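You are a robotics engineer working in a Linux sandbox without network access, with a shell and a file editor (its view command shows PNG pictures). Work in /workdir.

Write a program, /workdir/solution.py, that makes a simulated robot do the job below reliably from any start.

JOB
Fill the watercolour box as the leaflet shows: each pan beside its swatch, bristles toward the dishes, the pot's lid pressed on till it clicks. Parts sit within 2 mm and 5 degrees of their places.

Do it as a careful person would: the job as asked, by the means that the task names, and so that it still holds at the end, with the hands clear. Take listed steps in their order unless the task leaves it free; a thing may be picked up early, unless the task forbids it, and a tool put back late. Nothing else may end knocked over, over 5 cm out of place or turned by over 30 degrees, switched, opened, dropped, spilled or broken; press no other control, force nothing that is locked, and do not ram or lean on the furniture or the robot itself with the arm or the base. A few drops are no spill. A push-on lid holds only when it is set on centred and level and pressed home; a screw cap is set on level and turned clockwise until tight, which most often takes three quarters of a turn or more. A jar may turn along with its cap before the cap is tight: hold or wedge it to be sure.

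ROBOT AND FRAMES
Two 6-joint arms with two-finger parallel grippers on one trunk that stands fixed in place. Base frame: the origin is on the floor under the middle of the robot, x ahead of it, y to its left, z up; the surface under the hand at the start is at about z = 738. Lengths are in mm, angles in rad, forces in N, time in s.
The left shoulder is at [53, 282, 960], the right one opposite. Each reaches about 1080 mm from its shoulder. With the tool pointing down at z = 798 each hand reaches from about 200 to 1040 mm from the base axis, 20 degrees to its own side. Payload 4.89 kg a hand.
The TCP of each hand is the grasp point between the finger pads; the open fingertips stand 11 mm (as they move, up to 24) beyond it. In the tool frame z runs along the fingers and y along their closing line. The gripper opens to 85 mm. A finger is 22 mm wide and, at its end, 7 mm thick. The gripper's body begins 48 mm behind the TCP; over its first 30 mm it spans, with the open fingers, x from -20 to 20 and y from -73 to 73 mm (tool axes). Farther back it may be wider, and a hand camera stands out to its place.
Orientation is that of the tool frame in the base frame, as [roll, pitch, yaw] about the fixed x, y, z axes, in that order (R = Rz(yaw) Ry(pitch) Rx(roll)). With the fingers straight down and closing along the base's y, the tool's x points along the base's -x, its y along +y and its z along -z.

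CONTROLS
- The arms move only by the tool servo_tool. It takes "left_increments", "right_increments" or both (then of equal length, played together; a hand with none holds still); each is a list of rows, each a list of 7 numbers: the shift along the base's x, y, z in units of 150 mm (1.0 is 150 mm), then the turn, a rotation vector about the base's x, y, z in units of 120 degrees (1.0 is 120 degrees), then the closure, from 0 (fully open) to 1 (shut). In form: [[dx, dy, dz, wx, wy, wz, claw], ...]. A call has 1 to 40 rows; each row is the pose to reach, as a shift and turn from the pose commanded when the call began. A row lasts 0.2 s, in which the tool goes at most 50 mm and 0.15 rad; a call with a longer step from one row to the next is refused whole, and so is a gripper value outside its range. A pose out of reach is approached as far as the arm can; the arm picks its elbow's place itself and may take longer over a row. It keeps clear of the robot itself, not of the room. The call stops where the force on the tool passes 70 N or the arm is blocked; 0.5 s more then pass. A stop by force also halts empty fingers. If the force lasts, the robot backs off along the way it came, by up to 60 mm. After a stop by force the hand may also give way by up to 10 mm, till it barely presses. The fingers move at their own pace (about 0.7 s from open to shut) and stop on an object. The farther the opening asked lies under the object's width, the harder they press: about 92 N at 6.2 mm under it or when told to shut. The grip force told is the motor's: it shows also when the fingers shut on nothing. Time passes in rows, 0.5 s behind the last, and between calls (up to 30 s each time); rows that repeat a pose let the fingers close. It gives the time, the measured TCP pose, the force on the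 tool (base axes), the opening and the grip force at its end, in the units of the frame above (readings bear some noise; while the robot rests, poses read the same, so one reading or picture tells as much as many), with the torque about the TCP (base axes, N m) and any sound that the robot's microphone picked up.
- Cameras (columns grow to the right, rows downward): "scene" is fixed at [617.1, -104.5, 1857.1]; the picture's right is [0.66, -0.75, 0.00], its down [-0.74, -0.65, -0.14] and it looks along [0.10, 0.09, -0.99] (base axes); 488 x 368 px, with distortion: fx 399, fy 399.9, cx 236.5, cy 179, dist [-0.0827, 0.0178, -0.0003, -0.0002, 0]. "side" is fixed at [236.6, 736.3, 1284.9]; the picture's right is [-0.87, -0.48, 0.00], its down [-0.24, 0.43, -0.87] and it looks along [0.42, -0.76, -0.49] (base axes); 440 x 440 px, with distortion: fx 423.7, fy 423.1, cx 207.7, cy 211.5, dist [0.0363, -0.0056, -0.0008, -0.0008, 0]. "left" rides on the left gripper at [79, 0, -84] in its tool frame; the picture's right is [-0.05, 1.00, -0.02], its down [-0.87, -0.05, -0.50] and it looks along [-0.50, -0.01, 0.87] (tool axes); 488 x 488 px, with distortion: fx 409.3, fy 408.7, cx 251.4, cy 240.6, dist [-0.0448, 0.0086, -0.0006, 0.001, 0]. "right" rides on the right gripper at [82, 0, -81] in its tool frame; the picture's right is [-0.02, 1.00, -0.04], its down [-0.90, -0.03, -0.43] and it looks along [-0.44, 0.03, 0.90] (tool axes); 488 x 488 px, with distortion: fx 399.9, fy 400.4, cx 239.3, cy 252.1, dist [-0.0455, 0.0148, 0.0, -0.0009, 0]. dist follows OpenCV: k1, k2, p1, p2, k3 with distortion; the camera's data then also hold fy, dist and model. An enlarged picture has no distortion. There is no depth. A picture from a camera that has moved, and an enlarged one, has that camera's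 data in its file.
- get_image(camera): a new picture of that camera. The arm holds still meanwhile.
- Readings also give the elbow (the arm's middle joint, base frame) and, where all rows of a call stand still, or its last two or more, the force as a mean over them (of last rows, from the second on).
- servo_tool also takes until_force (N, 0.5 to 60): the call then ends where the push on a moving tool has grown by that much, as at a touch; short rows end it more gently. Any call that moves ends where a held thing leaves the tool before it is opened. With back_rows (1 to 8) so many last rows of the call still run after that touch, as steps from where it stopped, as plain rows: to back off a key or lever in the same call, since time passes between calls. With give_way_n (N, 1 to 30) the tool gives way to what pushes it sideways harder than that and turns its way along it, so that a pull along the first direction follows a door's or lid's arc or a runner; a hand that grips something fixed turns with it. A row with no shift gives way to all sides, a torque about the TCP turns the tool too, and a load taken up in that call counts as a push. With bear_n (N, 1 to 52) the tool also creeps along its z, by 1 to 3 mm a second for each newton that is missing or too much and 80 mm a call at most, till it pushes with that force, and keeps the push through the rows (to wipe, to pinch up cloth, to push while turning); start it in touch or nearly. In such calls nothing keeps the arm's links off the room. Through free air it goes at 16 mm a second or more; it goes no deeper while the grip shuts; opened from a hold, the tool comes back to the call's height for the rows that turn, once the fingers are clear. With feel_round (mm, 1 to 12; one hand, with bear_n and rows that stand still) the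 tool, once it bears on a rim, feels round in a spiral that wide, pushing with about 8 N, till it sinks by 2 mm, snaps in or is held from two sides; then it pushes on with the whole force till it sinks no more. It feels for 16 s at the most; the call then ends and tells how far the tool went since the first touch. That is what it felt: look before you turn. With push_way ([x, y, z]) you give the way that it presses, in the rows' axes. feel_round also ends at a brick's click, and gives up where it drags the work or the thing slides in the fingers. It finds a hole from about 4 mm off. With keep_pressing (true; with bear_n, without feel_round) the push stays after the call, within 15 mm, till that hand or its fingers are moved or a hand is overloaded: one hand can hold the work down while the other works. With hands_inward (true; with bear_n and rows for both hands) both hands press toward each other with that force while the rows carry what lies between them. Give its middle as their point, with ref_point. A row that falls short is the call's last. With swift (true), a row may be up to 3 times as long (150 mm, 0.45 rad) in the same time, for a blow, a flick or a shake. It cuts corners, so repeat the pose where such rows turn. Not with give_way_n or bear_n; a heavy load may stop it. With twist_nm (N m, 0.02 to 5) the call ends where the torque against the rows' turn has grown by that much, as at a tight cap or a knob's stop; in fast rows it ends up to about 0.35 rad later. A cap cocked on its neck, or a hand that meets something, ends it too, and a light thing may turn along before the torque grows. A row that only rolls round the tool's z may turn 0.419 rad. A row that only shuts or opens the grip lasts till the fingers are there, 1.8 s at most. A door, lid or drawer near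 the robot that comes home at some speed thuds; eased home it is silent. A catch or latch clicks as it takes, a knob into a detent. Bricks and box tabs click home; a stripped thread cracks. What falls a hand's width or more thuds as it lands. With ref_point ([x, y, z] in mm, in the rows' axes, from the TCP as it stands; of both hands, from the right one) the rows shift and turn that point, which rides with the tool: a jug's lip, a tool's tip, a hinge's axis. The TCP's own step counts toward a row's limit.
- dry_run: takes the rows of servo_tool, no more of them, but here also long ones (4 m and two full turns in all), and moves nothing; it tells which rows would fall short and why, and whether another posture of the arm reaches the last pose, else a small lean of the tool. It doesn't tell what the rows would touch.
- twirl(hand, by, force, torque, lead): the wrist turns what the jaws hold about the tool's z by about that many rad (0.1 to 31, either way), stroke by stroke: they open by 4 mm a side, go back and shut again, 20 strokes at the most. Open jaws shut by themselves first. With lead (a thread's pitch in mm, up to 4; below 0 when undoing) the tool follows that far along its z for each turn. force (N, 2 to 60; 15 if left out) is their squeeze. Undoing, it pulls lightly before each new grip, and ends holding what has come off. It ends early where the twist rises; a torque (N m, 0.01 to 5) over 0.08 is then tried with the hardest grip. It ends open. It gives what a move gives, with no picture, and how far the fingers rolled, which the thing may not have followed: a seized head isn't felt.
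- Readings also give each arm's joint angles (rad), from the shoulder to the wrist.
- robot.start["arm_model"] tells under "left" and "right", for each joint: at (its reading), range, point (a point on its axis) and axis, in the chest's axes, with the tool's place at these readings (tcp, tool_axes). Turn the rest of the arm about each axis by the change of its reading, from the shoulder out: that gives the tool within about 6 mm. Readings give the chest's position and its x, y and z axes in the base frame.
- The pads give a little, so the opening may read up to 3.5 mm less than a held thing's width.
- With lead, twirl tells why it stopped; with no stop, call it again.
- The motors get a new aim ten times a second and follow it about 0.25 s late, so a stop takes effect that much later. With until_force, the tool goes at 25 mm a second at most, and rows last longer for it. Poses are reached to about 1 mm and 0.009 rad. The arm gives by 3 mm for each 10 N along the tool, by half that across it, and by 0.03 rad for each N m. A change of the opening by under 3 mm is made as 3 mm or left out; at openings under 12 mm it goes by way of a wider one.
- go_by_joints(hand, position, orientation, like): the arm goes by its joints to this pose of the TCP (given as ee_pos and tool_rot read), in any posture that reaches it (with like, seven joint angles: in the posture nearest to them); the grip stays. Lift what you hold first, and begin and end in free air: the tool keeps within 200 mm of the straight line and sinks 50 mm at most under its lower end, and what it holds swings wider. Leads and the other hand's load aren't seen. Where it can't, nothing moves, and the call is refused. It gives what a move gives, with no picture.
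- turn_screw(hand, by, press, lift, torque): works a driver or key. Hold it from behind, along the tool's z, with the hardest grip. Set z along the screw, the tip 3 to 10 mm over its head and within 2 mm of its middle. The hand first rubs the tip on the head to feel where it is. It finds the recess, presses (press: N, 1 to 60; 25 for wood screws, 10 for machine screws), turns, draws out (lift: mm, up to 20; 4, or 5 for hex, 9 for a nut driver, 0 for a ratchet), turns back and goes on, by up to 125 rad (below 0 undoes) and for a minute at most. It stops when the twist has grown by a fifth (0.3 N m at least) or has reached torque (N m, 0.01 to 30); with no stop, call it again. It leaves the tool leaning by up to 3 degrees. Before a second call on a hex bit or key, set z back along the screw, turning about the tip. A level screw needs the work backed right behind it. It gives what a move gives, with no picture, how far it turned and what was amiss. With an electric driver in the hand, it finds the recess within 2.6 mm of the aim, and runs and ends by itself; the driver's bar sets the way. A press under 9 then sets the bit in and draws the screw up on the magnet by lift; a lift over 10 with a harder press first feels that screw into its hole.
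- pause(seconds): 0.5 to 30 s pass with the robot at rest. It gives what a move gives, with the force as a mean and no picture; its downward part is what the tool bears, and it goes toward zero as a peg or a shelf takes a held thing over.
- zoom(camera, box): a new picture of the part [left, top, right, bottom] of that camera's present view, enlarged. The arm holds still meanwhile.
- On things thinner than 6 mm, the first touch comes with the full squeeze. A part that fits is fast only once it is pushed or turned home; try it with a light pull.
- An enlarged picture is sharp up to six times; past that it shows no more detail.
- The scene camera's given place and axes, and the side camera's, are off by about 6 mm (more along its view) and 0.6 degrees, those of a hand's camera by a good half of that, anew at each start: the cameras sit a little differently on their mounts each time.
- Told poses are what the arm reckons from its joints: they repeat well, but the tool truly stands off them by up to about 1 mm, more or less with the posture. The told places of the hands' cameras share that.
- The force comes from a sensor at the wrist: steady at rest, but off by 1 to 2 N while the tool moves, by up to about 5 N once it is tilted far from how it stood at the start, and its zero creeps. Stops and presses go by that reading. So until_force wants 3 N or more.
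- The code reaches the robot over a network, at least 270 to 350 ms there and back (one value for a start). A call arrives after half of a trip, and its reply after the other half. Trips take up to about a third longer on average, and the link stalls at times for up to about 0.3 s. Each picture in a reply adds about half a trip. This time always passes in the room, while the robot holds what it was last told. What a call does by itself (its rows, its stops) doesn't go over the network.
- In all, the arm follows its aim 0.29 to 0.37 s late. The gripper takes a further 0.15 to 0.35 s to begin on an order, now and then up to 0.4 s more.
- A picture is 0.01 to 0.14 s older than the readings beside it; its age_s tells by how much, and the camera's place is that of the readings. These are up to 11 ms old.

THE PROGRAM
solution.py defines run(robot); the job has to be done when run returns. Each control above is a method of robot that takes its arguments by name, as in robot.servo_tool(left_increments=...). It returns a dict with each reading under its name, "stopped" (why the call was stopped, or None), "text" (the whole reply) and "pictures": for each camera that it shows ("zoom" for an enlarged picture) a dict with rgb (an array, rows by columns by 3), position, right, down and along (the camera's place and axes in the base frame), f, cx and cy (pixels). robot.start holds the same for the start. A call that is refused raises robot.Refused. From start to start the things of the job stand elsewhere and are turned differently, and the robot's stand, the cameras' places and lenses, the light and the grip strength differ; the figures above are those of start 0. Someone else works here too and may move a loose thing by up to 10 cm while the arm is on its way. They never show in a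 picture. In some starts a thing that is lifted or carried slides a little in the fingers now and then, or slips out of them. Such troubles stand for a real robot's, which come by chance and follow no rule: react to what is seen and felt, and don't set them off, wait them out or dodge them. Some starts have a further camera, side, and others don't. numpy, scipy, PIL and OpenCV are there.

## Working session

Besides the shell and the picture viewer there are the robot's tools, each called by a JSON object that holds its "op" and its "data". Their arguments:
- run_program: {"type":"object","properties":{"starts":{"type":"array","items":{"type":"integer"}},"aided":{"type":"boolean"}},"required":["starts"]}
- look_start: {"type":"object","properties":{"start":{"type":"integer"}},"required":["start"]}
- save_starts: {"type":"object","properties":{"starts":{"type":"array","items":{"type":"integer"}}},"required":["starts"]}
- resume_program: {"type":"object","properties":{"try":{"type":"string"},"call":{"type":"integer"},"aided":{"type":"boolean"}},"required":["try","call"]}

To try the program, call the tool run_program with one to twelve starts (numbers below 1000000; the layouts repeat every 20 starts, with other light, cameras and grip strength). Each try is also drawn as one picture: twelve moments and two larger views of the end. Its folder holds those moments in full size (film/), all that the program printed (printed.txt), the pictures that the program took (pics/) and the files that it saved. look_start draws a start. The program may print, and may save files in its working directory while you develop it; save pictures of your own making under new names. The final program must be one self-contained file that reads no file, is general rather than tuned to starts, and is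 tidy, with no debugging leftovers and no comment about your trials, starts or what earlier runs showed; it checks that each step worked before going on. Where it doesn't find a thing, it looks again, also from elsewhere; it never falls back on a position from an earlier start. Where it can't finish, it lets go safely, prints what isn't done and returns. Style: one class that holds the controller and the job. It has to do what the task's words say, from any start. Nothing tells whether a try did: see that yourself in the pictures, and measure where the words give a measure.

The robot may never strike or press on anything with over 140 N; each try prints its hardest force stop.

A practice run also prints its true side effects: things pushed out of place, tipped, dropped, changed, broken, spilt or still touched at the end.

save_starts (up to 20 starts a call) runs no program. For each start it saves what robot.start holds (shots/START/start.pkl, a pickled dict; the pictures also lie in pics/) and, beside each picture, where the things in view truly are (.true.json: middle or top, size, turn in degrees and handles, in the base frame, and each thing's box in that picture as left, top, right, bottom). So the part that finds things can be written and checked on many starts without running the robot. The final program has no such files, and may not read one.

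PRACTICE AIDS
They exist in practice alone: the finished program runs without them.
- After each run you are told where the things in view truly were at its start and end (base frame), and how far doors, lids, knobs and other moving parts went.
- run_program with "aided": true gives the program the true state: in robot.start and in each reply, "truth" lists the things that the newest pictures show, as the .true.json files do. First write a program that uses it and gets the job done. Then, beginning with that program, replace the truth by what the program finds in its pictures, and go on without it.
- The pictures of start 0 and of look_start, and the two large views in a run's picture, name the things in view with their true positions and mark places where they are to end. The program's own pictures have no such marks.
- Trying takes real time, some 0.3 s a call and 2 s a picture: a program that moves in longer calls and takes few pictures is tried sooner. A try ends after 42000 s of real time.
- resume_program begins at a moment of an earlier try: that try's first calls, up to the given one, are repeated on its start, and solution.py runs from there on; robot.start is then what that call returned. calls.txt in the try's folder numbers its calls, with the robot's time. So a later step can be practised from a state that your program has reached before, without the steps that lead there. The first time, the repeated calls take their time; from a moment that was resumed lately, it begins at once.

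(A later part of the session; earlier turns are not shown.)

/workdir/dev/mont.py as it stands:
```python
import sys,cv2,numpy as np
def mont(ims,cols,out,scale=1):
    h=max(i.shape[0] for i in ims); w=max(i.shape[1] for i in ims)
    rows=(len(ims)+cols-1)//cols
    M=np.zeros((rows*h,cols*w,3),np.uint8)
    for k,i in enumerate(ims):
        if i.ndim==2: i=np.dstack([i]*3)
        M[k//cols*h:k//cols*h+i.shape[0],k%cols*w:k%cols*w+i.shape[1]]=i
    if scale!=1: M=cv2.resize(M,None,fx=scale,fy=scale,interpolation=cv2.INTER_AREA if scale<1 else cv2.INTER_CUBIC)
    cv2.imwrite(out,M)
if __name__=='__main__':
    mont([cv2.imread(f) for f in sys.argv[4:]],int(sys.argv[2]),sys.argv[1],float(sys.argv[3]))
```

{"op": "run_program", "data": {"starts": [200,201,203,206,207,208,212,213,215,216,217,219], "aided": false}}

```text
start 200: the program ran to its end; ended at 1198 s after 556 calls; force stops 0; side effects: none; picture: runs/025_start200/film.png
truly, at the start (base frame, mm): pan rail middle [842.0, 276.0, 755.0], turned -135.0 degrees; pan rail middle [740.0, 288.0, 755.0], turned 73.0 degrees; blue paint pan middle [646.0, -219.0, 756.0], turned 79.0 degrees; red paint pan middle [564.0, -274.0, 756.0], turned -33.0 degrees; black paint pan middle [595.0, -347.0, 756.0], turned -90.0 degrees; beige paint pan middle [618.0, -430.0, 756.0], turned -156.0 degrees; yellow paint pan middle [574.0, -188.0, 756.0], turned 165.0 degrees; teal paint pan middle [749.0, -274.0, 756.0], turned -128.0 degrees; pink paint pan middle [664.0, -347.0, 756.0], turned -90.0 degrees; brown paint pan middle [709.0, -365.0, 756.0], turned 113.0 degrees; green paint pan middle [754.0, -424.0, 756.0], turned 137.0 degrees; grey paint pan middle [687.0, -234.0, 756.0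], turned -31.0 degrees; orange paint pan middle [682.0, -399.0, 756.0], turned -136.0 degrees; purple paint pan middle [663.0, -272.0, 756.0], turned 11.0 degrees; paint dish middle [826.0, -234.0, 758.0], turned -36.0 degrees; paint dish middle [846.0, -386.0, 758.0], turned -66.0 degrees
truly, at the end (base frame, mm): pan rail middle [660.0, -5.0, 767.0], turned 90.0 degrees; pan rail middle [751.0, -4.0, 767.0], turned -90.0 degrees; blue paint pan middle [751.0, 10.0, 775.0], turned 90.0 degrees; red paint pan middle [660.0, 9.0, 775.0], turned 90.0 degrees; black paint pan middle [752.0, -72.0, 775.0], turned 90.0 degrees; beige paint pan middle [660.0, -73.0, 775.0], turned -90.0 degrees; yellow paint pan middle [660.0, 64.0, 775.0], turned 90.0 degrees; teal paint pan middle [751.0, 37.0, 775.0], turned -90.0 degrees; pink paint pan middle [660.0, -19.0, 775.0], turned -90.0 degrees; brown paint pan middle [751.0, -18.0, 775.0], turned 90.0 degrees; green paint pan middle [751.0, 64.0, 775.0], turned 90.0 degrees; grey paint pan middle [751.0, -46.0, 775.0], turned 90.0 degrees; orange paint pan middle [660.0, 37.0, 775.0], turned -90.0 degrees; purple paint pan middle [660.0, -45.0, 775.0], turned 90.0 degrees; paint dish middle [707.0, -143.0, 768.0], turned -18.0 degrees; paint dish middle [654.0, -143.0, 768.0], turned -48.0 degrees
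box at [706.1  -4.4 765.4], turned 0.19 deg, scale 0.9734, scatter 0.20 mm
The box is filled.

start 201: the program ran to its end; ended at 1298 s after 631 calls; force stops 0; side effects: none; picture: runs/025_start201/film.png
truly, at the start (base frame, mm): pan rail middle [952.0, 240.0, 753.0], turned -110.0 degrees; pan rail middle [838.0, 187.0, 753.0], turned 77.0 degrees; blue paint pan middle [801.0, -310.0, 754.0], turned 134.0 degrees; red paint pan middle [656.0, -227.0, 754.0], turned -39.0 degrees; black paint pan middle [718.0, -423.0, 754.0], turned -48.0 degrees; beige paint pan middle [711.0, -506.0, 746.0], turned -41.0 degrees; yellow paint pan middle [680.0, -317.0, 754.0], turned 118.0 degrees; teal paint pan middle [654.0, -385.0, 754.0], turned -16.0 degrees; pink paint pan middle [852.0, -418.0, 754.0], turned -83.0 degrees; brown paint pan middle [740.0, -455.0, 754.0], turned 42.0 degrees; green paint pan middle [754.0, -270.0, 754.0], turned 149.0 degrees; grey paint pan middle [741.0, -336.0, 754.0], turned 89.0 degrees; orange paint pan middle [819.0, -471.0, 754.0], turned -16.0 degrees; purple paint pan middle [801.0, -364.0, 754.0], turned 19.0 degrees; paint dish middle [881.0, -318.0, 756.0], turned -8.0 degrees; paint dish middle [916.0, -418.0, 756.0], turned -175.0 degrees
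truly, at the end (base frame, mm): pan rail middle [744.0, -62.0, 766.0], turned 89.0 degrees; pan rail middle [836.0, -64.0, 766.0], turned -91.0 degrees; blue paint pan middle [836.0, -50.0, 773.0], turned -91.0 degrees; red paint pan middle [744.0, -48.0, 773.0], turned 89.0 degrees; black paint pan middle [834.0, -131.0, 773.0], turned 89.0 degrees; beige paint pan middle [743.0, -129.0, 773.0], turned 88.0 degrees; yellow paint pan middle [746.0, 6.0, 773.0], turned 89.0 degrees; teal paint pan middle [836.0, -23.0, 773.0], turned 89.0 degrees; pink paint pan middle [744.0, -75.0, 773.0], turned -91.0 degrees; brown paint pan middle [835.0, -77.0, 773.0], turned 89.0 degrees; green paint pan middle [837.0, 4.0, 773.0], turned 89.0 degrees; grey paint pan middle [834.0, -104.0, 773.0], turned -91.0 degrees; orange paint pan middle [745.0, -21.0, 773.0], turned 88.0 degrees; purple paint pan middle [743.0, -102.0, 773.0], turned 88.0 degrees; paint dish middle [786.0, -200.0, 767.0], turned 2.0 degrees; paint dish middle [734.0, -199.0, 767.0], turned -145.0 degrees
box at [790.4 -60.5 764. ], turned -1.83 deg, scale 0.9668, scatter 0.20 mm
far rail: the rail slipped out of the fingers
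lid: the lid slipped out of the fingers
The box is filled.

start 203: the program ran to its end; ended at 1198 s after 574 calls; force stops 0; side effects: none; picture: runs/025_start203/film.png
truly, at the start (base frame, mm): pan rail middle [793.0, 374.0, 763.0], turned 104.0 degrees; pan rail middle [691.0, 372.0, 763.0], turned 111.0 degrees; blue paint pan middle [546.0, -178.0, 754.0], turned -97.0 degrees; red paint pan middle [559.0, -247.0, 754.0], turned 163.0 degrees; black paint pan middle [560.0, -370.0, 754.0], turned -151.0 degrees; beige paint pan middle [772.0, -267.0, 764.0], turned 13.0 degrees; yellow paint pan middle [748.0, -228.0, 764.0], turned -47.0 degrees; teal paint pan middle [616.0, -394.0, 764.0], turned -30.0 degrees; pink paint pan middle [707.0, -262.0, 764.0], turned 112.0 degrees; brown paint pan middle [753.0, -314.0, 764.0], turned 70.0 degrees; green paint pan middle [702.0, -312.0, 764.0], turned -56.0 degrees; grey paint pan middle [673.0, -227.0, 764.0], turned -116.0 degrees; orange paint pan middle [715.0, -376.0, 764.0], turned 135.0 degrees; purple paint pan middle [733.0, -435.0, 756.0], turned 139.0 degrees; paint dish middle [850.0, -201.0, 766.0], turned 172.0 degrees; paint dish middle [855.0, -289.0, 766.0], turned -175.0 degrees
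truly, at the end (base frame, mm): pan rail middle [753.0, 26.0, 776.0], turned 97.0 degrees; pan rail middle [661.0, 14.0, 776.0], turned 97.0 degrees; blue paint pan middle [751.0, 40.0, 784.0], turned -83.0 degrees; red paint pan middle [659.0, 28.0, 784.0], turned -83.0 degrees; black paint pan middle [761.0, -43.0, 784.0], turned -83.0 degrees; beige paint pan middle [669.0, -55.0, 784.0], turned 97.0 degrees; yellow paint pan middle [652.0, 83.0, 784.0], turned -83.0 degrees; teal paint pan middle [747.0, 67.0, 784.0], turned 97.0 degrees; pink paint pan middle [662.0, 1.0, 784.0], turned 97.0 degrees; brown paint pan middle [754.0, 12.0, 784.0], turned 97.0 degrees; green paint pan middle [744.0, 94.0, 784.0], turned -83.0 degrees; grey paint pan middle [758.0, -16.0, 784.0], turned -83.0 degrees; orange paint pan middle [656.0, 55.0, 784.0], turned -83.0 degrees; purple paint pan middle [665.0, -27.0, 784.0], turned -83.0 degrees; paint dish middle [724.0, -119.0, 777.0], turned 173.0 degrees; paint dish middle [672.0, -126.0, 777.0], turned -151.0 degrees
box at [707.3  21.6 774. ], turned 6.80 deg, scale 0.9860, scatter 0.24 mm
The box is filled.

start 206: the program ran to its end; ended at 1199 s after 588 calls; force stops 0; side effects: none; picture: runs/025_start206/film.png
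truly, at the start (base frame, mm): pan rail middle [795.0, 233.0, 763.0], turned 86.0 degrees; pan rail middle [721.0, 248.0, 763.0], turned 82.0 degrees; blue paint pan middle [556.0, -298.0, 764.0], turned -108.0 degrees; red paint pan middle [593.0, -343.0, 764.0], turned 129.0 degrees; black paint pan middle [763.0, -291.0, 764.0], turned 176.0 degrees; beige paint pan middle [743.0, -230.0, 764.0], turned 79.0 degrees; yellow paint pan middle [578.0, -399.0, 764.0], turned -42.0 degrees; teal paint pan middle [697.0, -369.0, 764.0], turned -87.0 degrees; pink paint pan middle [640.0, -350.0, 764.0], turned 70.0 degrees; brown paint pan middle [553.0, -238.0, 764.0], turned 53.0 degrees; green paint pan middle [799.0, -410.0, 764.0], turned 94.0 degrees; grey paint pan middle [619.0, -235.0, 764.0], turned -159.0 degrees; orange paint pan middle [677.0, -298.0, 764.0], turned 65.0 degrees; purple paint pan middle [638.0, -399.0, 764.0], turned 139.0 degrees; paint dish middle [810.0, -272.0, 766.0], turned 6.0 degrees; paint dish middle [843.0, -363.0, 766.0], turned 170.0 degrees
truly, at the end (base frame, mm): pan rail middle [738.0, -14.0, 776.0], turned 89.0 degrees; pan rail middle [646.0, -13.0, 776.0], turned -91.0 degrees; blue paint pan middle [738.0, 0.0, 784.0], turned -91.0 degrees; red paint pan middle [646.0, 1.0, 784.0], turned -90.0 degrees; black paint pan middle [737.0, -82.0, 784.0], turned -91.0 degrees; beige paint pan middle [645.0, -81.0, 784.0], turned 89.0 degrees; yellow paint pan middle [647.0, 56.0, 784.0], turned -90.0 degrees; teal paint pan middle [738.0, 28.0, 784.0], turned 89.0 degrees; pink paint pan middle [646.0, -27.0, 784.0], turned 89.0 degrees; brown paint pan middle [738.0, -27.0, 784.0], turned 89.0 degrees; green paint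 pan middle [739.0, 55.0, 784.0], turned 89.0 degrees; grey paint pan middle [737.0, -55.0, 784.0], turned -91.0 degrees; orange paint pan middle [646.0, 29.0, 784.0], turned 89.0 degrees; purple paint pan middle [645.0, -54.0, 784.0], turned -90.0 degrees; paint dish middle [690.0, -153.0, 777.0], turned 24.0 degrees; paint dish middle [639.0, -152.0, 777.0], turned -176.0 degrees
box at [692.7 -11.9 773.8], turned -0.80 deg, scale 0.9747, scatter 0.26 mm
far rail: the rail slipped out of the fingers
The box is filled.

start 207: the program ran to its end; ended at 1169 s after 583 calls; force stops 0; side effects: none; picture: runs/025_start207/film.png
truly, at the start (base frame, mm): pan rail middle [838.0, 322.0, 763.0], turned 13.0 degrees; pan rail middle [723.0, 262.0, 763.0], turned 100.0 degrees; blue paint pan middle [440.0, -230.0, 755.0], turned -89.0 degrees; red paint pan middle [526.0, -323.0, 764.0], turned 78.0 degrees; black paint pan middle [600.0, -236.0, 764.0], turned 28.0 degrees; beige paint pan middle [686.0, -402.0, 764.0], turned -115.0 degrees; yellow paint pan middle [573.0, -404.0, 764.0], turned 164.0 degrees; teal paint pan middle [527.0, -271.0, 764.0], turned 51.0 degrees; pink paint pan middle [505.0, -364.0, 764.0], turned 86.0 degrees; brown paint pan middle [605.0, -352.0, 764.0], turned 50.0 degrees; green paint pan middle [694.0, -277.0, 764.0], turned 18.0 degrees; grey paint pan middle [574.0, -285.0, 764.0], turned -122.0 degrees; orange paint pan middle [661.0, -225.0, 764.0], turned 172.0 degrees; purple paint pan middle [678.0, -339.0, 764.0], turned 52.0 degrees; paint dish middle [783.0, -205.0, 766.0], turned 98.0 degrees; paint dish middle [747.0, -367.0, 766.0], turned 75.0 degrees
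truly, at the end (base frame, mm): pan rail middle [617.0, 5.0, 776.0], turned -94.0 degrees; pan rail middle [709.0, -2.0, 776.0], turned 86.0 degrees; blue paint pan middle [709.0, 11.0, 784.0], turned -94.0 degrees; red paint pan middle [617.0, 18.0, 784.0], turned 86.0 degrees; black paint pan middle [703.0, -71.0, 784.0], turned 86.0 degrees; beige paint pan middle [611.0, -64.0, 784.0], turned -94.0 degrees; yellow paint pan middle [622.0, 73.0, 784.0], turned 86.0 degrees; teal paint pan middle [711.0, 39.0, 784.0], turned 86.0 degrees; pink paint pan middle [616.0, -8.0, 784.0], turned 86.0 degrees; brown paint pan middle [708.0, -16.0, 784.0], turned 87.0 degrees; green paint pan middle [714.0, 66.0, 784.0], turned 86.0 degrees; grey paint pan middle [705.0, -43.0, 784.0], turned -94.0 degrees; orange paint pan middle [619.0, 46.0, 784.0], turned -94.0 degrees; purple paint pan middle [614.0, -36.0, 784.0], turned 86.0 degrees; paint dish middle [652.0, -137.0, 777.0], turned 98.0 degrees; paint dish middle [601.0, -134.0, 777.0], turned 90.0 degrees
box at [664.    1.4 774.7], turned -4.12 deg, scale 0.9830, scatter 0.24 mm
far pan 3: the pan is no longer where it was
The box is filled.

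start 208: the program ran to its end; ended at 1207 s after 578 calls; force stops 0; side effects: none; picture: runs/025_start208/film.png
truly, at the start (base frame, mm): pan rail middle [897.0, 227.0, 752.0], turned 90.0 degrees; pan rail middle [791.0, 232.0, 752.0], turned 79.0 degrees; blue paint pan middle [718.0, -264.0, 753.0], turned 173.0 degrees; red paint pan middle [575.0, -298.0, 753.0], turned -11.0 degrees; black paint pan middle [512.0, -344.0, 743.0], turned -45.0 degrees; beige paint pan middle [545.0, -410.0, 743.0], turned -70.0 degrees; yellow paint pan middle [754.0, -370.0, 753.0], turned 33.0 degrees; teal paint pan middle [734.0, -330.0, 753.0], turned -141.0 degrees; pink paint pan middle [658.0, -319.0, 753.0], turned 104.0 degrees; brown paint pan middle [662.0, -420.0, 743.0], turned -55.0 degrees; green paint pan middle [747.0, -211.0, 753.0], turned 34.0 degrees; grey paint pan middle [694.0, -216.0, 753.0], turned -173.0 degrees; orange paint pan middle [604.0, -189.0, 753.0], turned 85.0 degrees; purple paint pan middle [682.0, -279.0, 753.0], turned -161.0 degrees; paint dish middle [820.0, -234.0, 755.0], turned -144.0 degrees; paint dish middle [843.0, -369.0, 755.0], turned -166.0 degrees
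truly, at the end (base frame, mm): pan rail middle [707.0, 10.0, 764.0], turned -96.0 degrees; pan rail middle [796.0, 1.0, 764.0], turned 84.0 degrees; blue paint pan middle [797.0, 15.0, 772.0], turned -96.0 degrees; red paint pan middle [708.0, 24.0, 772.0], turned 84.0 degrees; black paint pan middle [789.0, -65.0, 772.0], turned 84.0 degrees; beige paint pan middle [700.0, -56.0, 772.0], turned 85.0 degrees; yellow paint pan middle [713.0, 76.0, 772.0], turned 84.0 degrees; teal paint pan middle [800.0, 41.0, 772.0], turned -96.0 degrees; pink paint pan middle [706.0, -3.0, 772.0], turned 84.0 degrees; brown paint pan middle [795.0, -12.0, 772.0], turned -96.0 degrees; green paint pan middle [803.0, 68.0, 772.0], turned 84.0 degrees; grey paint pan middle [792.0, -38.0, 772.0], turned -96.0 degrees; orange paint pan middle [711.0, 50.0, 772.0], turned 84.0 degrees; purple paint pan middle [702.0, -29.0, 772.0], turned -96.0 degrees; paint dish middle [738.0, -128.0, 765.0], turned -142.0 degrees; paint dish middle [688.0, -123.0, 765.0], turned -155.0 degrees
box at [752.6   7.1 761.8], turned -5.89 deg, scale 0.9455, scatter 0.23 mm
far pan 6: the pan is no longer where it was
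The box is filled.

start 212: the program ran to its end; ended at 1180 s after 572 calls; force stops 0; side effects: none; picture: runs/025_start212/film.png
truly, at the start (base frame, mm): pan rail middle [816.0, 122.0, 755.0], turned 96.0 degrees; pan rail middle [719.0, 101.0, 755.0], turned 83.0 degrees; blue paint pan middle [459.0, -351.0, 746.0], turned -128.0 degrees; red paint pan middle [596.0, -430.0, 756.0], turned 42.0 degrees; black paint pan middle [471.0, -464.0, 746.0], turned 39.0 degrees; beige paint pan middle [496.0, -527.0, 748.0], turned 129.0 degrees; yellow paint pan middle [694.0, -388.0, 756.0], turned 107.0 degrees; teal paint pan middle [640.0, -482.0, 756.0], turned -63.0 degrees; pink paint pan middle [642.0, -364.0, 756.0], turned 30.0 degrees; brown paint pan middle [702.0, -462.0, 756.0], turned 11.0 degrees; green paint pan middle [685.0, -343.0, 756.0], turned -163.0 degrees; grey paint pan middle [595.0, -329.0, 756.0], turned 50.0 degrees; orange paint pan middle [516.0, -392.0, 756.0], turned -155.0 degrees; purple paint pan middle [706.0, -554.0, 746.0], turned -135.0 degrees; paint dish middle [767.0, -378.0, 758.0], turned 56.0 degrees; paint dish middle [773.0, -494.0, 758.0], turned 16.0 degrees
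truly, at the end (base frame, mm): pan rail middle [638.0, -106.0, 767.0], turned 86.0 degrees; pan rail middle [725.0, -112.0, 767.0], turned -94.0 degrees; blue paint pan middle [726.0, -98.0, 774.0], turned -94.0 degrees; red paint pan middle [638.0, -93.0, 774.0], turned 86.0 degrees; black paint pan middle [720.0, -177.0, 774.0], turned 86.0 degrees; beige paint pan middle [633.0, -171.0, 774.0], turned -94.0 degrees; yellow paint pan middle [642.0, -40.0, 774.0], turned 86.0 degrees; teal paint pan middle [728.0, -72.0, 774.0], turned 86.0 degrees; pink paint pan middle [637.0, -119.0, 774.0], turned 86.0 degrees; brown paint pan middle [724.0, -125.0, 774.0], turned 86.0 degrees; green paint pan middle [730.0, -47.0, 774.0], turned -94.0 degrees; grey paint pan middle [722.0, -151.0, 774.0], turned 86.0 degrees; orange paint pan middle [640.0, -66.0, 774.0], turned -94.0 degrees; purple paint pan middle [635.0, -145.0, 774.0], turned -94.0 degrees; paint dish middle [672.0, -241.0, 768.0], turned 75.0 degrees; paint dish middle [622.0, -237.0, 768.0], turned 48.0 degrees
box at [ 682.6 -107.   764.7], turned -4.32 deg, scale 0.9307, scatter 0.26 mm
The box is filled.

start 213: the program ran to its end; ended at 1511 s after 712 calls; force stops 0; side effects: none; picture: runs/025_start213/film.png
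truly, at the start (base frame, mm): pan rail middle [808.0, 222.0, 751.0], turned 150.0 degrees; pan rail middle [688.0, 141.0, 751.0], turned 88.0 degrees; blue paint pan middle [682.0, -504.0, 752.0], turned 58.0 degrees; red paint pan middle [436.0, -376.0, 742.0], turned 1.0 degrees; black paint pan middle [425.0, -446.0, 742.0], turned 57.0 degrees; beige paint pan middle [535.0, -522.0, 752.0], turned 28.0 degrees; yellow paint pan middle [627.0, -318.0, 752.0], turned -126.0 degrees; teal paint pan middle [569.0, -424.0, 752.0], turned 54.0 degrees; pink paint pan middle [597.0, -372.0, 752.0], turned 137.0 degrees; brown paint pan middle [582.0, -511.0, 752.0], turned 172.0 degrees; green paint pan middle [669.0, -367.0, 752.0], turned -12.0 degrees; grey paint pan middle [486.0, -366.0, 752.0], turned 176.0 degrees; orange paint pan middle [586.0, -320.0, 752.0], turned -12.0 degrees; purple paint pan middle [648.0, -440.0, 752.0], turned -168.0 degrees; paint dish middle [741.0, -337.0, 754.0], turned -89.0 degrees; paint dish middle [757.0, -450.0, 754.0], turned -14.0 degrees
truly, at the end (base frame, mm): pan rail middle [592.0, -101.0, 764.0], turned 87.0 degrees; pan rail middle [684.0, -105.0, 764.0], turned 87.0 degrees; blue paint pan middle [685.0, -91.0, 772.0], turned 87.0 degrees; red paint pan middle [592.0, -87.0, 772.0], turned 87.0 degrees; black paint pan middle [681.0, -174.0, 772.0], turned 87.0 degrees; beige paint pan middle [589.0, -169.0, 772.0], turned 87.0 degrees; yellow paint pan middle [595.0, -32.0, 772.0], turned -93.0 degrees; teal paint pan middle [686.0, -64.0, 772.0], turned 87.0 degrees; pink paint pan middle [591.0, -114.0, 772.0], turned -93.0 degrees; brown paint pan middle [684.0, -118.0, 772.0], turned -93.0 degrees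; green paint pan middle [687.0, -36.0, 772.0], turned -93.0 degrees; grey paint pan middle [683.0, -146.0, 772.0], turned -93.0 degrees; orange paint pan middle [594.0, -59.0, 772.0], turned 87.0 degrees; purple paint pan middle [590.0, -142.0, 772.0], turned -93.0 degrees; paint dish middle [632.0, -243.0, 765.0], turned -66.0 degrees; paint dish middle [579.0, -241.0, 765.0], turned 53.0 degrees
box at [ 637.8 -103.   761.6], turned -2.92 deg, scale 0.9838, scatter 0.26 mm
near rail: the rail slipped out of the fingers
far pan 4: the pan slipped out of the fingers
near pan 4: the pan slipped out of the fingers
near dish: the dish slipped out of the fingers
near pan 6: to be looked at again
far brush: to be looked at again
lid: the lid slipped out of the fingers
far brush: to be looked at again
The box is filled.

start 215: the program ran to its end; ended at 1183 s after 561 calls; force stops 0; side effects: none; picture: runs/025_start215/film.png
truly, at the start (base frame, mm): pan rail middle [822.0, 280.0, 746.0], turned -167.0 degrees; pan rail middle [697.0, 237.0, 748.0], turned 107.0 degrees; blue paint pan middle [529.0, -247.0, 739.0], turned -159.0 degrees; red paint pan middle [537.0, -347.0, 739.0], turned 143.0 degrees; black paint pan middle [623.0, -392.0, 749.0], turned -83.0 degrees; beige paint pan middle [614.0, -453.0, 749.0], turned 178.0 degrees; yellow paint pan middle [661.0, -338.0, 749.0], turned -156.0 degrees; teal paint pan middle [682.0, -430.0, 749.0], turned -128.0 degrees; pink paint pan middle [735.0, -313.0, 749.0], turned -101.0 degrees; brown paint pan middle [698.0, -375.0, 749.0], turned -6.0 degrees; green paint pan middle [728.0, -266.0, 749.0], turned 2.0 degrees; grey paint pan middle [651.0, -257.0, 749.0], turned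 73.0 degrees; orange paint pan middle [747.0, -377.0, 749.0], turned 46.0 degrees; purple paint pan middle [748.0, -434.0, 749.0], turned 30.0 degrees; paint dish middle [811.0, -269.0, 751.0], turned 38.0 degrees; paint dish middle [863.0, -418.0, 751.0], turned -131.0 degrees
truly, at the end (base frame, mm): pan rail middle [637.0, -39.0, 761.0], turned 97.0 degrees; pan rail middle [729.0, -27.0, 761.0], turned 97.0 degrees; blue paint pan middle [727.0, -13.0, 769.0], turned -83.0 degrees; red paint pan middle [636.0, -25.0, 769.0], turned -83.0 degrees; black paint pan middle [738.0, -96.0, 769.0], turned 97.0 degrees; beige paint pan middle [645.0, -108.0, 769.0], turned -83.0 degrees; yellow paint pan middle [629.0, 30.0, 769.0], turned -82.0 degrees; teal paint pan middle [725.0, 14.0, 769.0], turned -83.0 degrees; pink paint pan middle [639.0, -53.0, 769.0], turned -82.0 degrees; brown paint pan middle [731.0, -41.0, 769.0], turned 97.0 degrees; green paint pan middle [721.0, 41.0, 769.0], turned 97.0 degrees; grey paint pan middle [735.0, -69.0, 769.0], turned 97.0 degrees; orange paint pan middle [632.0, 2.0, 769.0], turned 97.0 degrees; purple paint pan middle [642.0, -80.0, 769.0], turned 97.0 degrees; paint dish middle [700.0, -173.0, 762.0], turned 38.0 degrees; paint dish middle [649.0, -179.0, 762.0], turned -114.0 degrees
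box at [683.8 -31.9 758.9], turned 7.12 deg, scale 0.9889, scatter 0.26 mm
The box is filled.

start 216: the program ran to its end; ended at 769 s after 339 calls; force stops 0; side effects: none; picture: runs/025_start216/film.png
truly, at the start (base frame, mm): pan rail middle [970.0, 356.0, 757.0], turned -110.0 degrees; pan rail middle [843.0, 324.0, 760.0], turned 70.0 degrees; blue paint pan middle [582.0, -114.0, 752.0], turned -23.0 degrees; red paint pan middle [605.0, -198.0, 752.0], turned 18.0 degrees; black paint pan middle [680.0, -236.0, 761.0], turned 87.0 degrees; beige paint pan middle [610.0, -274.0, 752.0], turned -169.0 degrees; yellow paint pan middle [792.0, -258.0, 761.0], turned -22.0 degrees; teal paint pan middle [762.0, -202.0, 761.0], turned -130.0 degrees; pink paint pan middle [816.0, -202.0, 761.0], turned -151.0 degrees; brown paint pan middle [775.0, -305.0, 761.0], turned 100.0 degrees; green paint pan middle [832.0, -302.0, 761.0], turned 27.0 degrees; grey paint pan middle [806.0, -134.0, 761.0], turned -102.0 degrees; orange paint pan middle [750.0, -151.0, 761.0], turned -81.0 degrees; purple paint pan middle [738.0, -257.0, 761.0], turned 121.0 degrees; paint dish middle [898.0, -156.0, 763.0], turned 29.0 degrees; paint dish middle [880.0, -223.0, 763.0], turned 132.0 degrees
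truly, at the end (base frame, mm): pan rail middle [1054.0, 390.0, 751.0], turned -101.0 degrees; pan rail middle [835.0, 81.0, 773.0], turned -92.0 degrees; blue paint pan middle [582.0, -114.0, 752.0], turned -23.0 degrees; red paint pan middle [605.0, -198.0, 752.0], turned 18.0 degrees; black paint pan middle [680.0, -236.0, 761.0], turned 87.0 degrees; beige paint pan middle [610.0, -274.0, 752.0], turned -169.0 degrees; yellow paint pan middle [792.0, -258.0, 761.0], turned -22.0 degrees; teal paint pan middle [762.0, -202.0, 761.0], turned -130.0 degrees; pink paint pan middle [816.0, -202.0, 761.0], turned -151.0 degrees; brown paint pan middle [775.0, -305.0, 761.0], turned 100.0 degrees; green paint pan middle [832.0, -302.0, 761.0], turned 27.0 degrees; grey paint pan middle [806.0, -134.0, 761.0], turned -102.0 degrees; orange paint pan middle [750.0, -151.0, 761.0], turned -81.0 degrees; purple paint pan middle [738.0, -257.0, 761.0], turned 121.0 degrees; paint dish middle [898.0, -156.0, 763.0], turned 29.0 degrees; paint dish middle [880.0, -223.0, 763.0], turned 132.0 degrees
box at [791.7  82.5 770.4], turned -1.52 deg, scale 0.9385, scatter 0.22 mm
near rail: the rail is no longer where it was
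near rail: the fingertips cannot get to the part
near rail: the fingertips cannot get to the part
near rail: the fingertips cannot get to the part
near rail: the fingertips cannot get to the part
near rail: the fingertips cannot get to the part
near rail: the fingertips cannot get to the part
near rail: the fingertips cannot get to the part
near rail: the fingertips cannot get to the part
near rail: the fingertips cannot get to the part
near rail: the fingertips cannot get to the part
near rail: the fingertips cannot get to the part
near rail: the fingertips cannot get to the part
near rail: the fingertips cannot get to the part
near rail: the fingertips cannot get to the part
near rail: the fingertips cannot get to the part
near rail: the fingertips cannot get to the part
near rail: the fingertips cannot get to the part
near rail: the fingertips cannot get to the part
near rail: the fingertips cannot get to the part
near rail: the fingertips cannot get to the part
near rail: the fingertips cannot get to the part
near rail: the fingertips cannot get to the part
near rail: the fingertips cannot get to the part
near rail: the fingertips cannot get to the part
near rail: the fingertips cannot get to the part
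near rail: the fingertips cannot get to the part
near rail: the fingertips cannot get to the part
near rail: the fingertips cannot get to the part
Not done: near rail, far brush, near brush, far pan 4, far pan 1, far pan 2, far pan 3, far pan 5, far pan 6, near pan 4, near pan 1, near pan 2, near pan 3, near pan 5, near pan 6, middle dish, near dish, pot, lid

start 217: the program ran to its end; ended at 1192 s after 569 calls; force stops 0; side effects: none; picture: runs/025_start217/film.png
truly, at the start (base frame, mm): pan rail middle [770.0, 226.0, 761.0], turned 108.0 degrees; pan rail middle [688.0, 224.0, 761.0], turned 100.0 degrees; blue paint pan middle [530.0, -389.0, 762.0], turned -83.0 degrees; red paint pan middle [480.0, -317.0, 752.0], turned -86.0 degrees; black paint pan middle [649.0, -316.0, 762.0], turned 70.0 degrees; beige paint pan middle [630.0, -266.0, 762.0], turned -78.0 degrees; yellow paint pan middle [691.0, -346.0, 762.0], turned -33.0 degrees; teal paint pan middle [547.0, -345.0, 762.0], turned -22.0 degrees; pink paint pan middle [531.0, -233.0, 762.0], turned -121.0 degrees; brown paint pan middle [630.0, -415.0, 762.0], turned -89.0 degrees; green paint pan middle [625.0, -353.0, 762.0], turned 165.0 degrees; grey paint pan middle [731.0, -290.0, 762.0], turned 52.0 degrees; orange paint pan middle [678.0, -284.0, 762.0], turned 10.0 degrees; purple paint pan middle [731.0, -433.0, 762.0], turned -141.0 degrees; paint dish middle [800.0, -269.0, 764.0], turned -137.0 degrees; paint dish middle [759.0, -360.0, 764.0], turned -79.0 degrees
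truly, at the end (base frame, mm): pan rail middle [623.0, -27.0, 773.0], turned 91.0 degrees; pan rail middle [713.0, -27.0, 773.0], turned 91.0 degrees; blue paint pan middle [713.0, -14.0, 781.0], turned 91.0 degrees; red paint pan middle [623.0, -14.0, 781.0], turned 91.0 degrees; black paint pan middle [713.0, -94.0, 781.0], turned 91.0 degrees; beige paint pan middle [624.0, -94.0, 781.0], turned 91.0 degrees; yellow paint pan middle [622.0, 40.0, 781.0], turned -89.0 degrees; teal paint pan middle [712.0, 13.0, 781.0], turned 90.0 degrees; pink paint pan middle [624.0, -40.0, 781.0], turned -89.0 degrees; brown paint pan middle [713.0, -40.0, 781.0], turned -89.0 degrees; green paint pan middle [712.0, 40.0, 781.0], turned 91.0 degrees; grey paint pan middle [713.0, -67.0, 781.0], turned 91.0 degrees; orange paint pan middle [622.0, 13.0, 781.0], turned 91.0 degrees; purple paint pan middle [623.0, -67.0, 781.0], turned -89.0 degrees; paint dish middle [670.0, -162.0, 774.0], turned -124.0 degrees; paint dish middle [619.0, -164.0, 774.0], turned -59.0 degrees
box at [669.  -25.3 771.2], turned 0.81 deg, scale 0.9549, scatter 0.28 mm
The box is filled.

start 219: the program ran to its end; ended at 1197 s after 561 calls; force stops 0; side effects: none; picture: runs/025_start219/film.png
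truly, at the start (base frame, mm): pan rail middle [784.0, 205.0, 756.0], turned -91.0 degrees; pan rail middle [707.0, 184.0, 756.0], turned 71.0 degrees; blue paint pan middle [572.0, -344.0, 757.0], turned -53.0 degrees; red paint pan middle [702.0, -365.0, 757.0], turned 73.0 degrees; black paint pan middle [738.0, -295.0, 757.0], turned -83.0 degrees; beige paint pan middle [591.0, -476.0, 747.0], turned -174.0 degrees; yellow paint pan middle [632.0, -315.0, 757.0], turned -177.0 degrees; teal paint pan middle [647.0, -240.0, 757.0], turned -150.0 degrees; pink paint pan middle [676.0, -417.0, 757.0], turned -63.0 degrees; brown paint pan middle [722.0, -256.0, 757.0], turned -28.0 degrees; green paint pan middle [654.0, -375.0, 757.0], turned 29.0 degrees; grey paint pan middle [569.0, -228.0, 757.0], turned 8.0 degrees; orange paint pan middle [592.0, -304.0, 757.0], turned 160.0 degrees; purple paint pan middle [707.0, -465.0, 747.0], turned 150.0 degrees; paint dish middle [811.0, -252.0, 759.0], turned 24.0 degrees; paint dish middle [785.0, -370.0, 759.0], turned 178.0 degrees
truly, at the end (base frame, mm): pan rail middle [639.0, -40.0, 768.0], turned 94.0 degrees; pan rail middle [726.0, -35.0, 768.0], turned -87.0 degrees; blue paint pan middle [725.0, -22.0, 775.0], turned 94.0 degrees; red paint pan middle [638.0, -27.0, 775.0], turned 93.0 degrees; black paint pan middle [730.0, -100.0, 775.0], turned 93.0 degrees; beige paint pan middle [643.0, -105.0, 775.0], turned -86.0 degrees; yellow paint pan middle [635.0, 25.0, 775.0], turned -86.0 degrees; teal paint pan middle [724.0, 4.0, 775.0], turned -87.0 degrees; pink paint pan middle [640.0, -53.0, 775.0], turned -86.0 degrees; brown paint pan middle [727.0, -48.0, 775.0], turned -87.0 degrees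; green paint pan middle [723.0, 30.0, 775.0], turned 93.0 degrees; grey paint pan middle [728.0, -73.0, 775.0], turned 94.0 degrees; orange paint pan middle [637.0, -1.0, 775.0], turned -86.0 degrees; purple paint pan middle [641.0, -79.0, 775.0], turned -86.0 degrees; paint dish middle [690.0, -169.0, 769.0], turned 29.0 degrees; paint dish middle [641.0, -171.0, 769.0], turned -152.0 degrees
box at [683.6 -36.5 766. ], turned 3.31 deg, scale 0.9271, scatter 0.24 mm
The box is filled.
```

```bash
cd /workdir && cat dev/end.py && python dev/end.py 025 3 && ls runs/025_start216 && ls runs/025_start216/pics | tail -5 && sed -n 1,400p runs/025_start216/calls.txt | cut -c1-160 | sed -n 110,150p
```

```text
"""montage of one review picture per run: end.py prefix [index from end]"""
import sys,glob,cv2,numpy as np
from mont import mont
k=int(sys.argv[2]) if len(sys.argv)>2 else 4; ims=[]
for d in sorted(glob.glob(f'/workdir/runs/{sys.argv[1]}*')):
    im=cv2.imread(sorted(glob.glob(d+'/pics/*.png'),key=lambda f:int(f.split('/')[-1].split('_')[0]))[-k])[40:400]
    cv2.putText(im,d.split('start')[1],(4,18),0,.7,(0,255,0),2); ims.append(im)
mont(ims,4,'/workdir/v/a.png',0.9)
calls.txt
film
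film.png
pics
printed.txt
solution.py
381_zoom.png
383_zoom.json
383_zoom.png
385_zoom.json
385_zoom.png
110 201.6 s servo_tool
111 202.0 s get_image
112 204.3 s servo_tool
113 204.7 s get_image
114 207.2 s servo_tool
115 207.6 s get_image
116 210.4 s servo_tool
117 210.8 s get_image
118 212.8 s servo_tool
119 213.2 s get_image
120 246.0 s servo_tool
121 246.4 s zoom
122 249.3 s servo_tool
123 249.7 s zoom
124 253.2 s servo_tool
125 253.6 s zoom
126 258.0 s servo_tool
127 258.5 s zoom
128 261.8 s servo_tool
129 264.1 s servo_tool
130 265.9 s servo_tool
131 272.4 s servo_tool
132 272.9 s get_image
133 275.2 s servo_tool
134 277.0 s servo_tool
135 278.6 s servo_tool
136 280.2 s servo_tool
137 282.6 s servo_tool
138 284.4 s servo_tool
139 287.0 s servo_tool
140 291.6 s servo_tool
141 292.1 s zoom
142 295.2 s servo_tool
143 295.5 s zoom
144 299.3 s servo_tool
145 299.7 s zoom
146 303.9 s servo_tool
147 304.3 s zoom
148 307.4 s servo_tool
149 307.8 s zoom
150 311.0 s servo_tool
```

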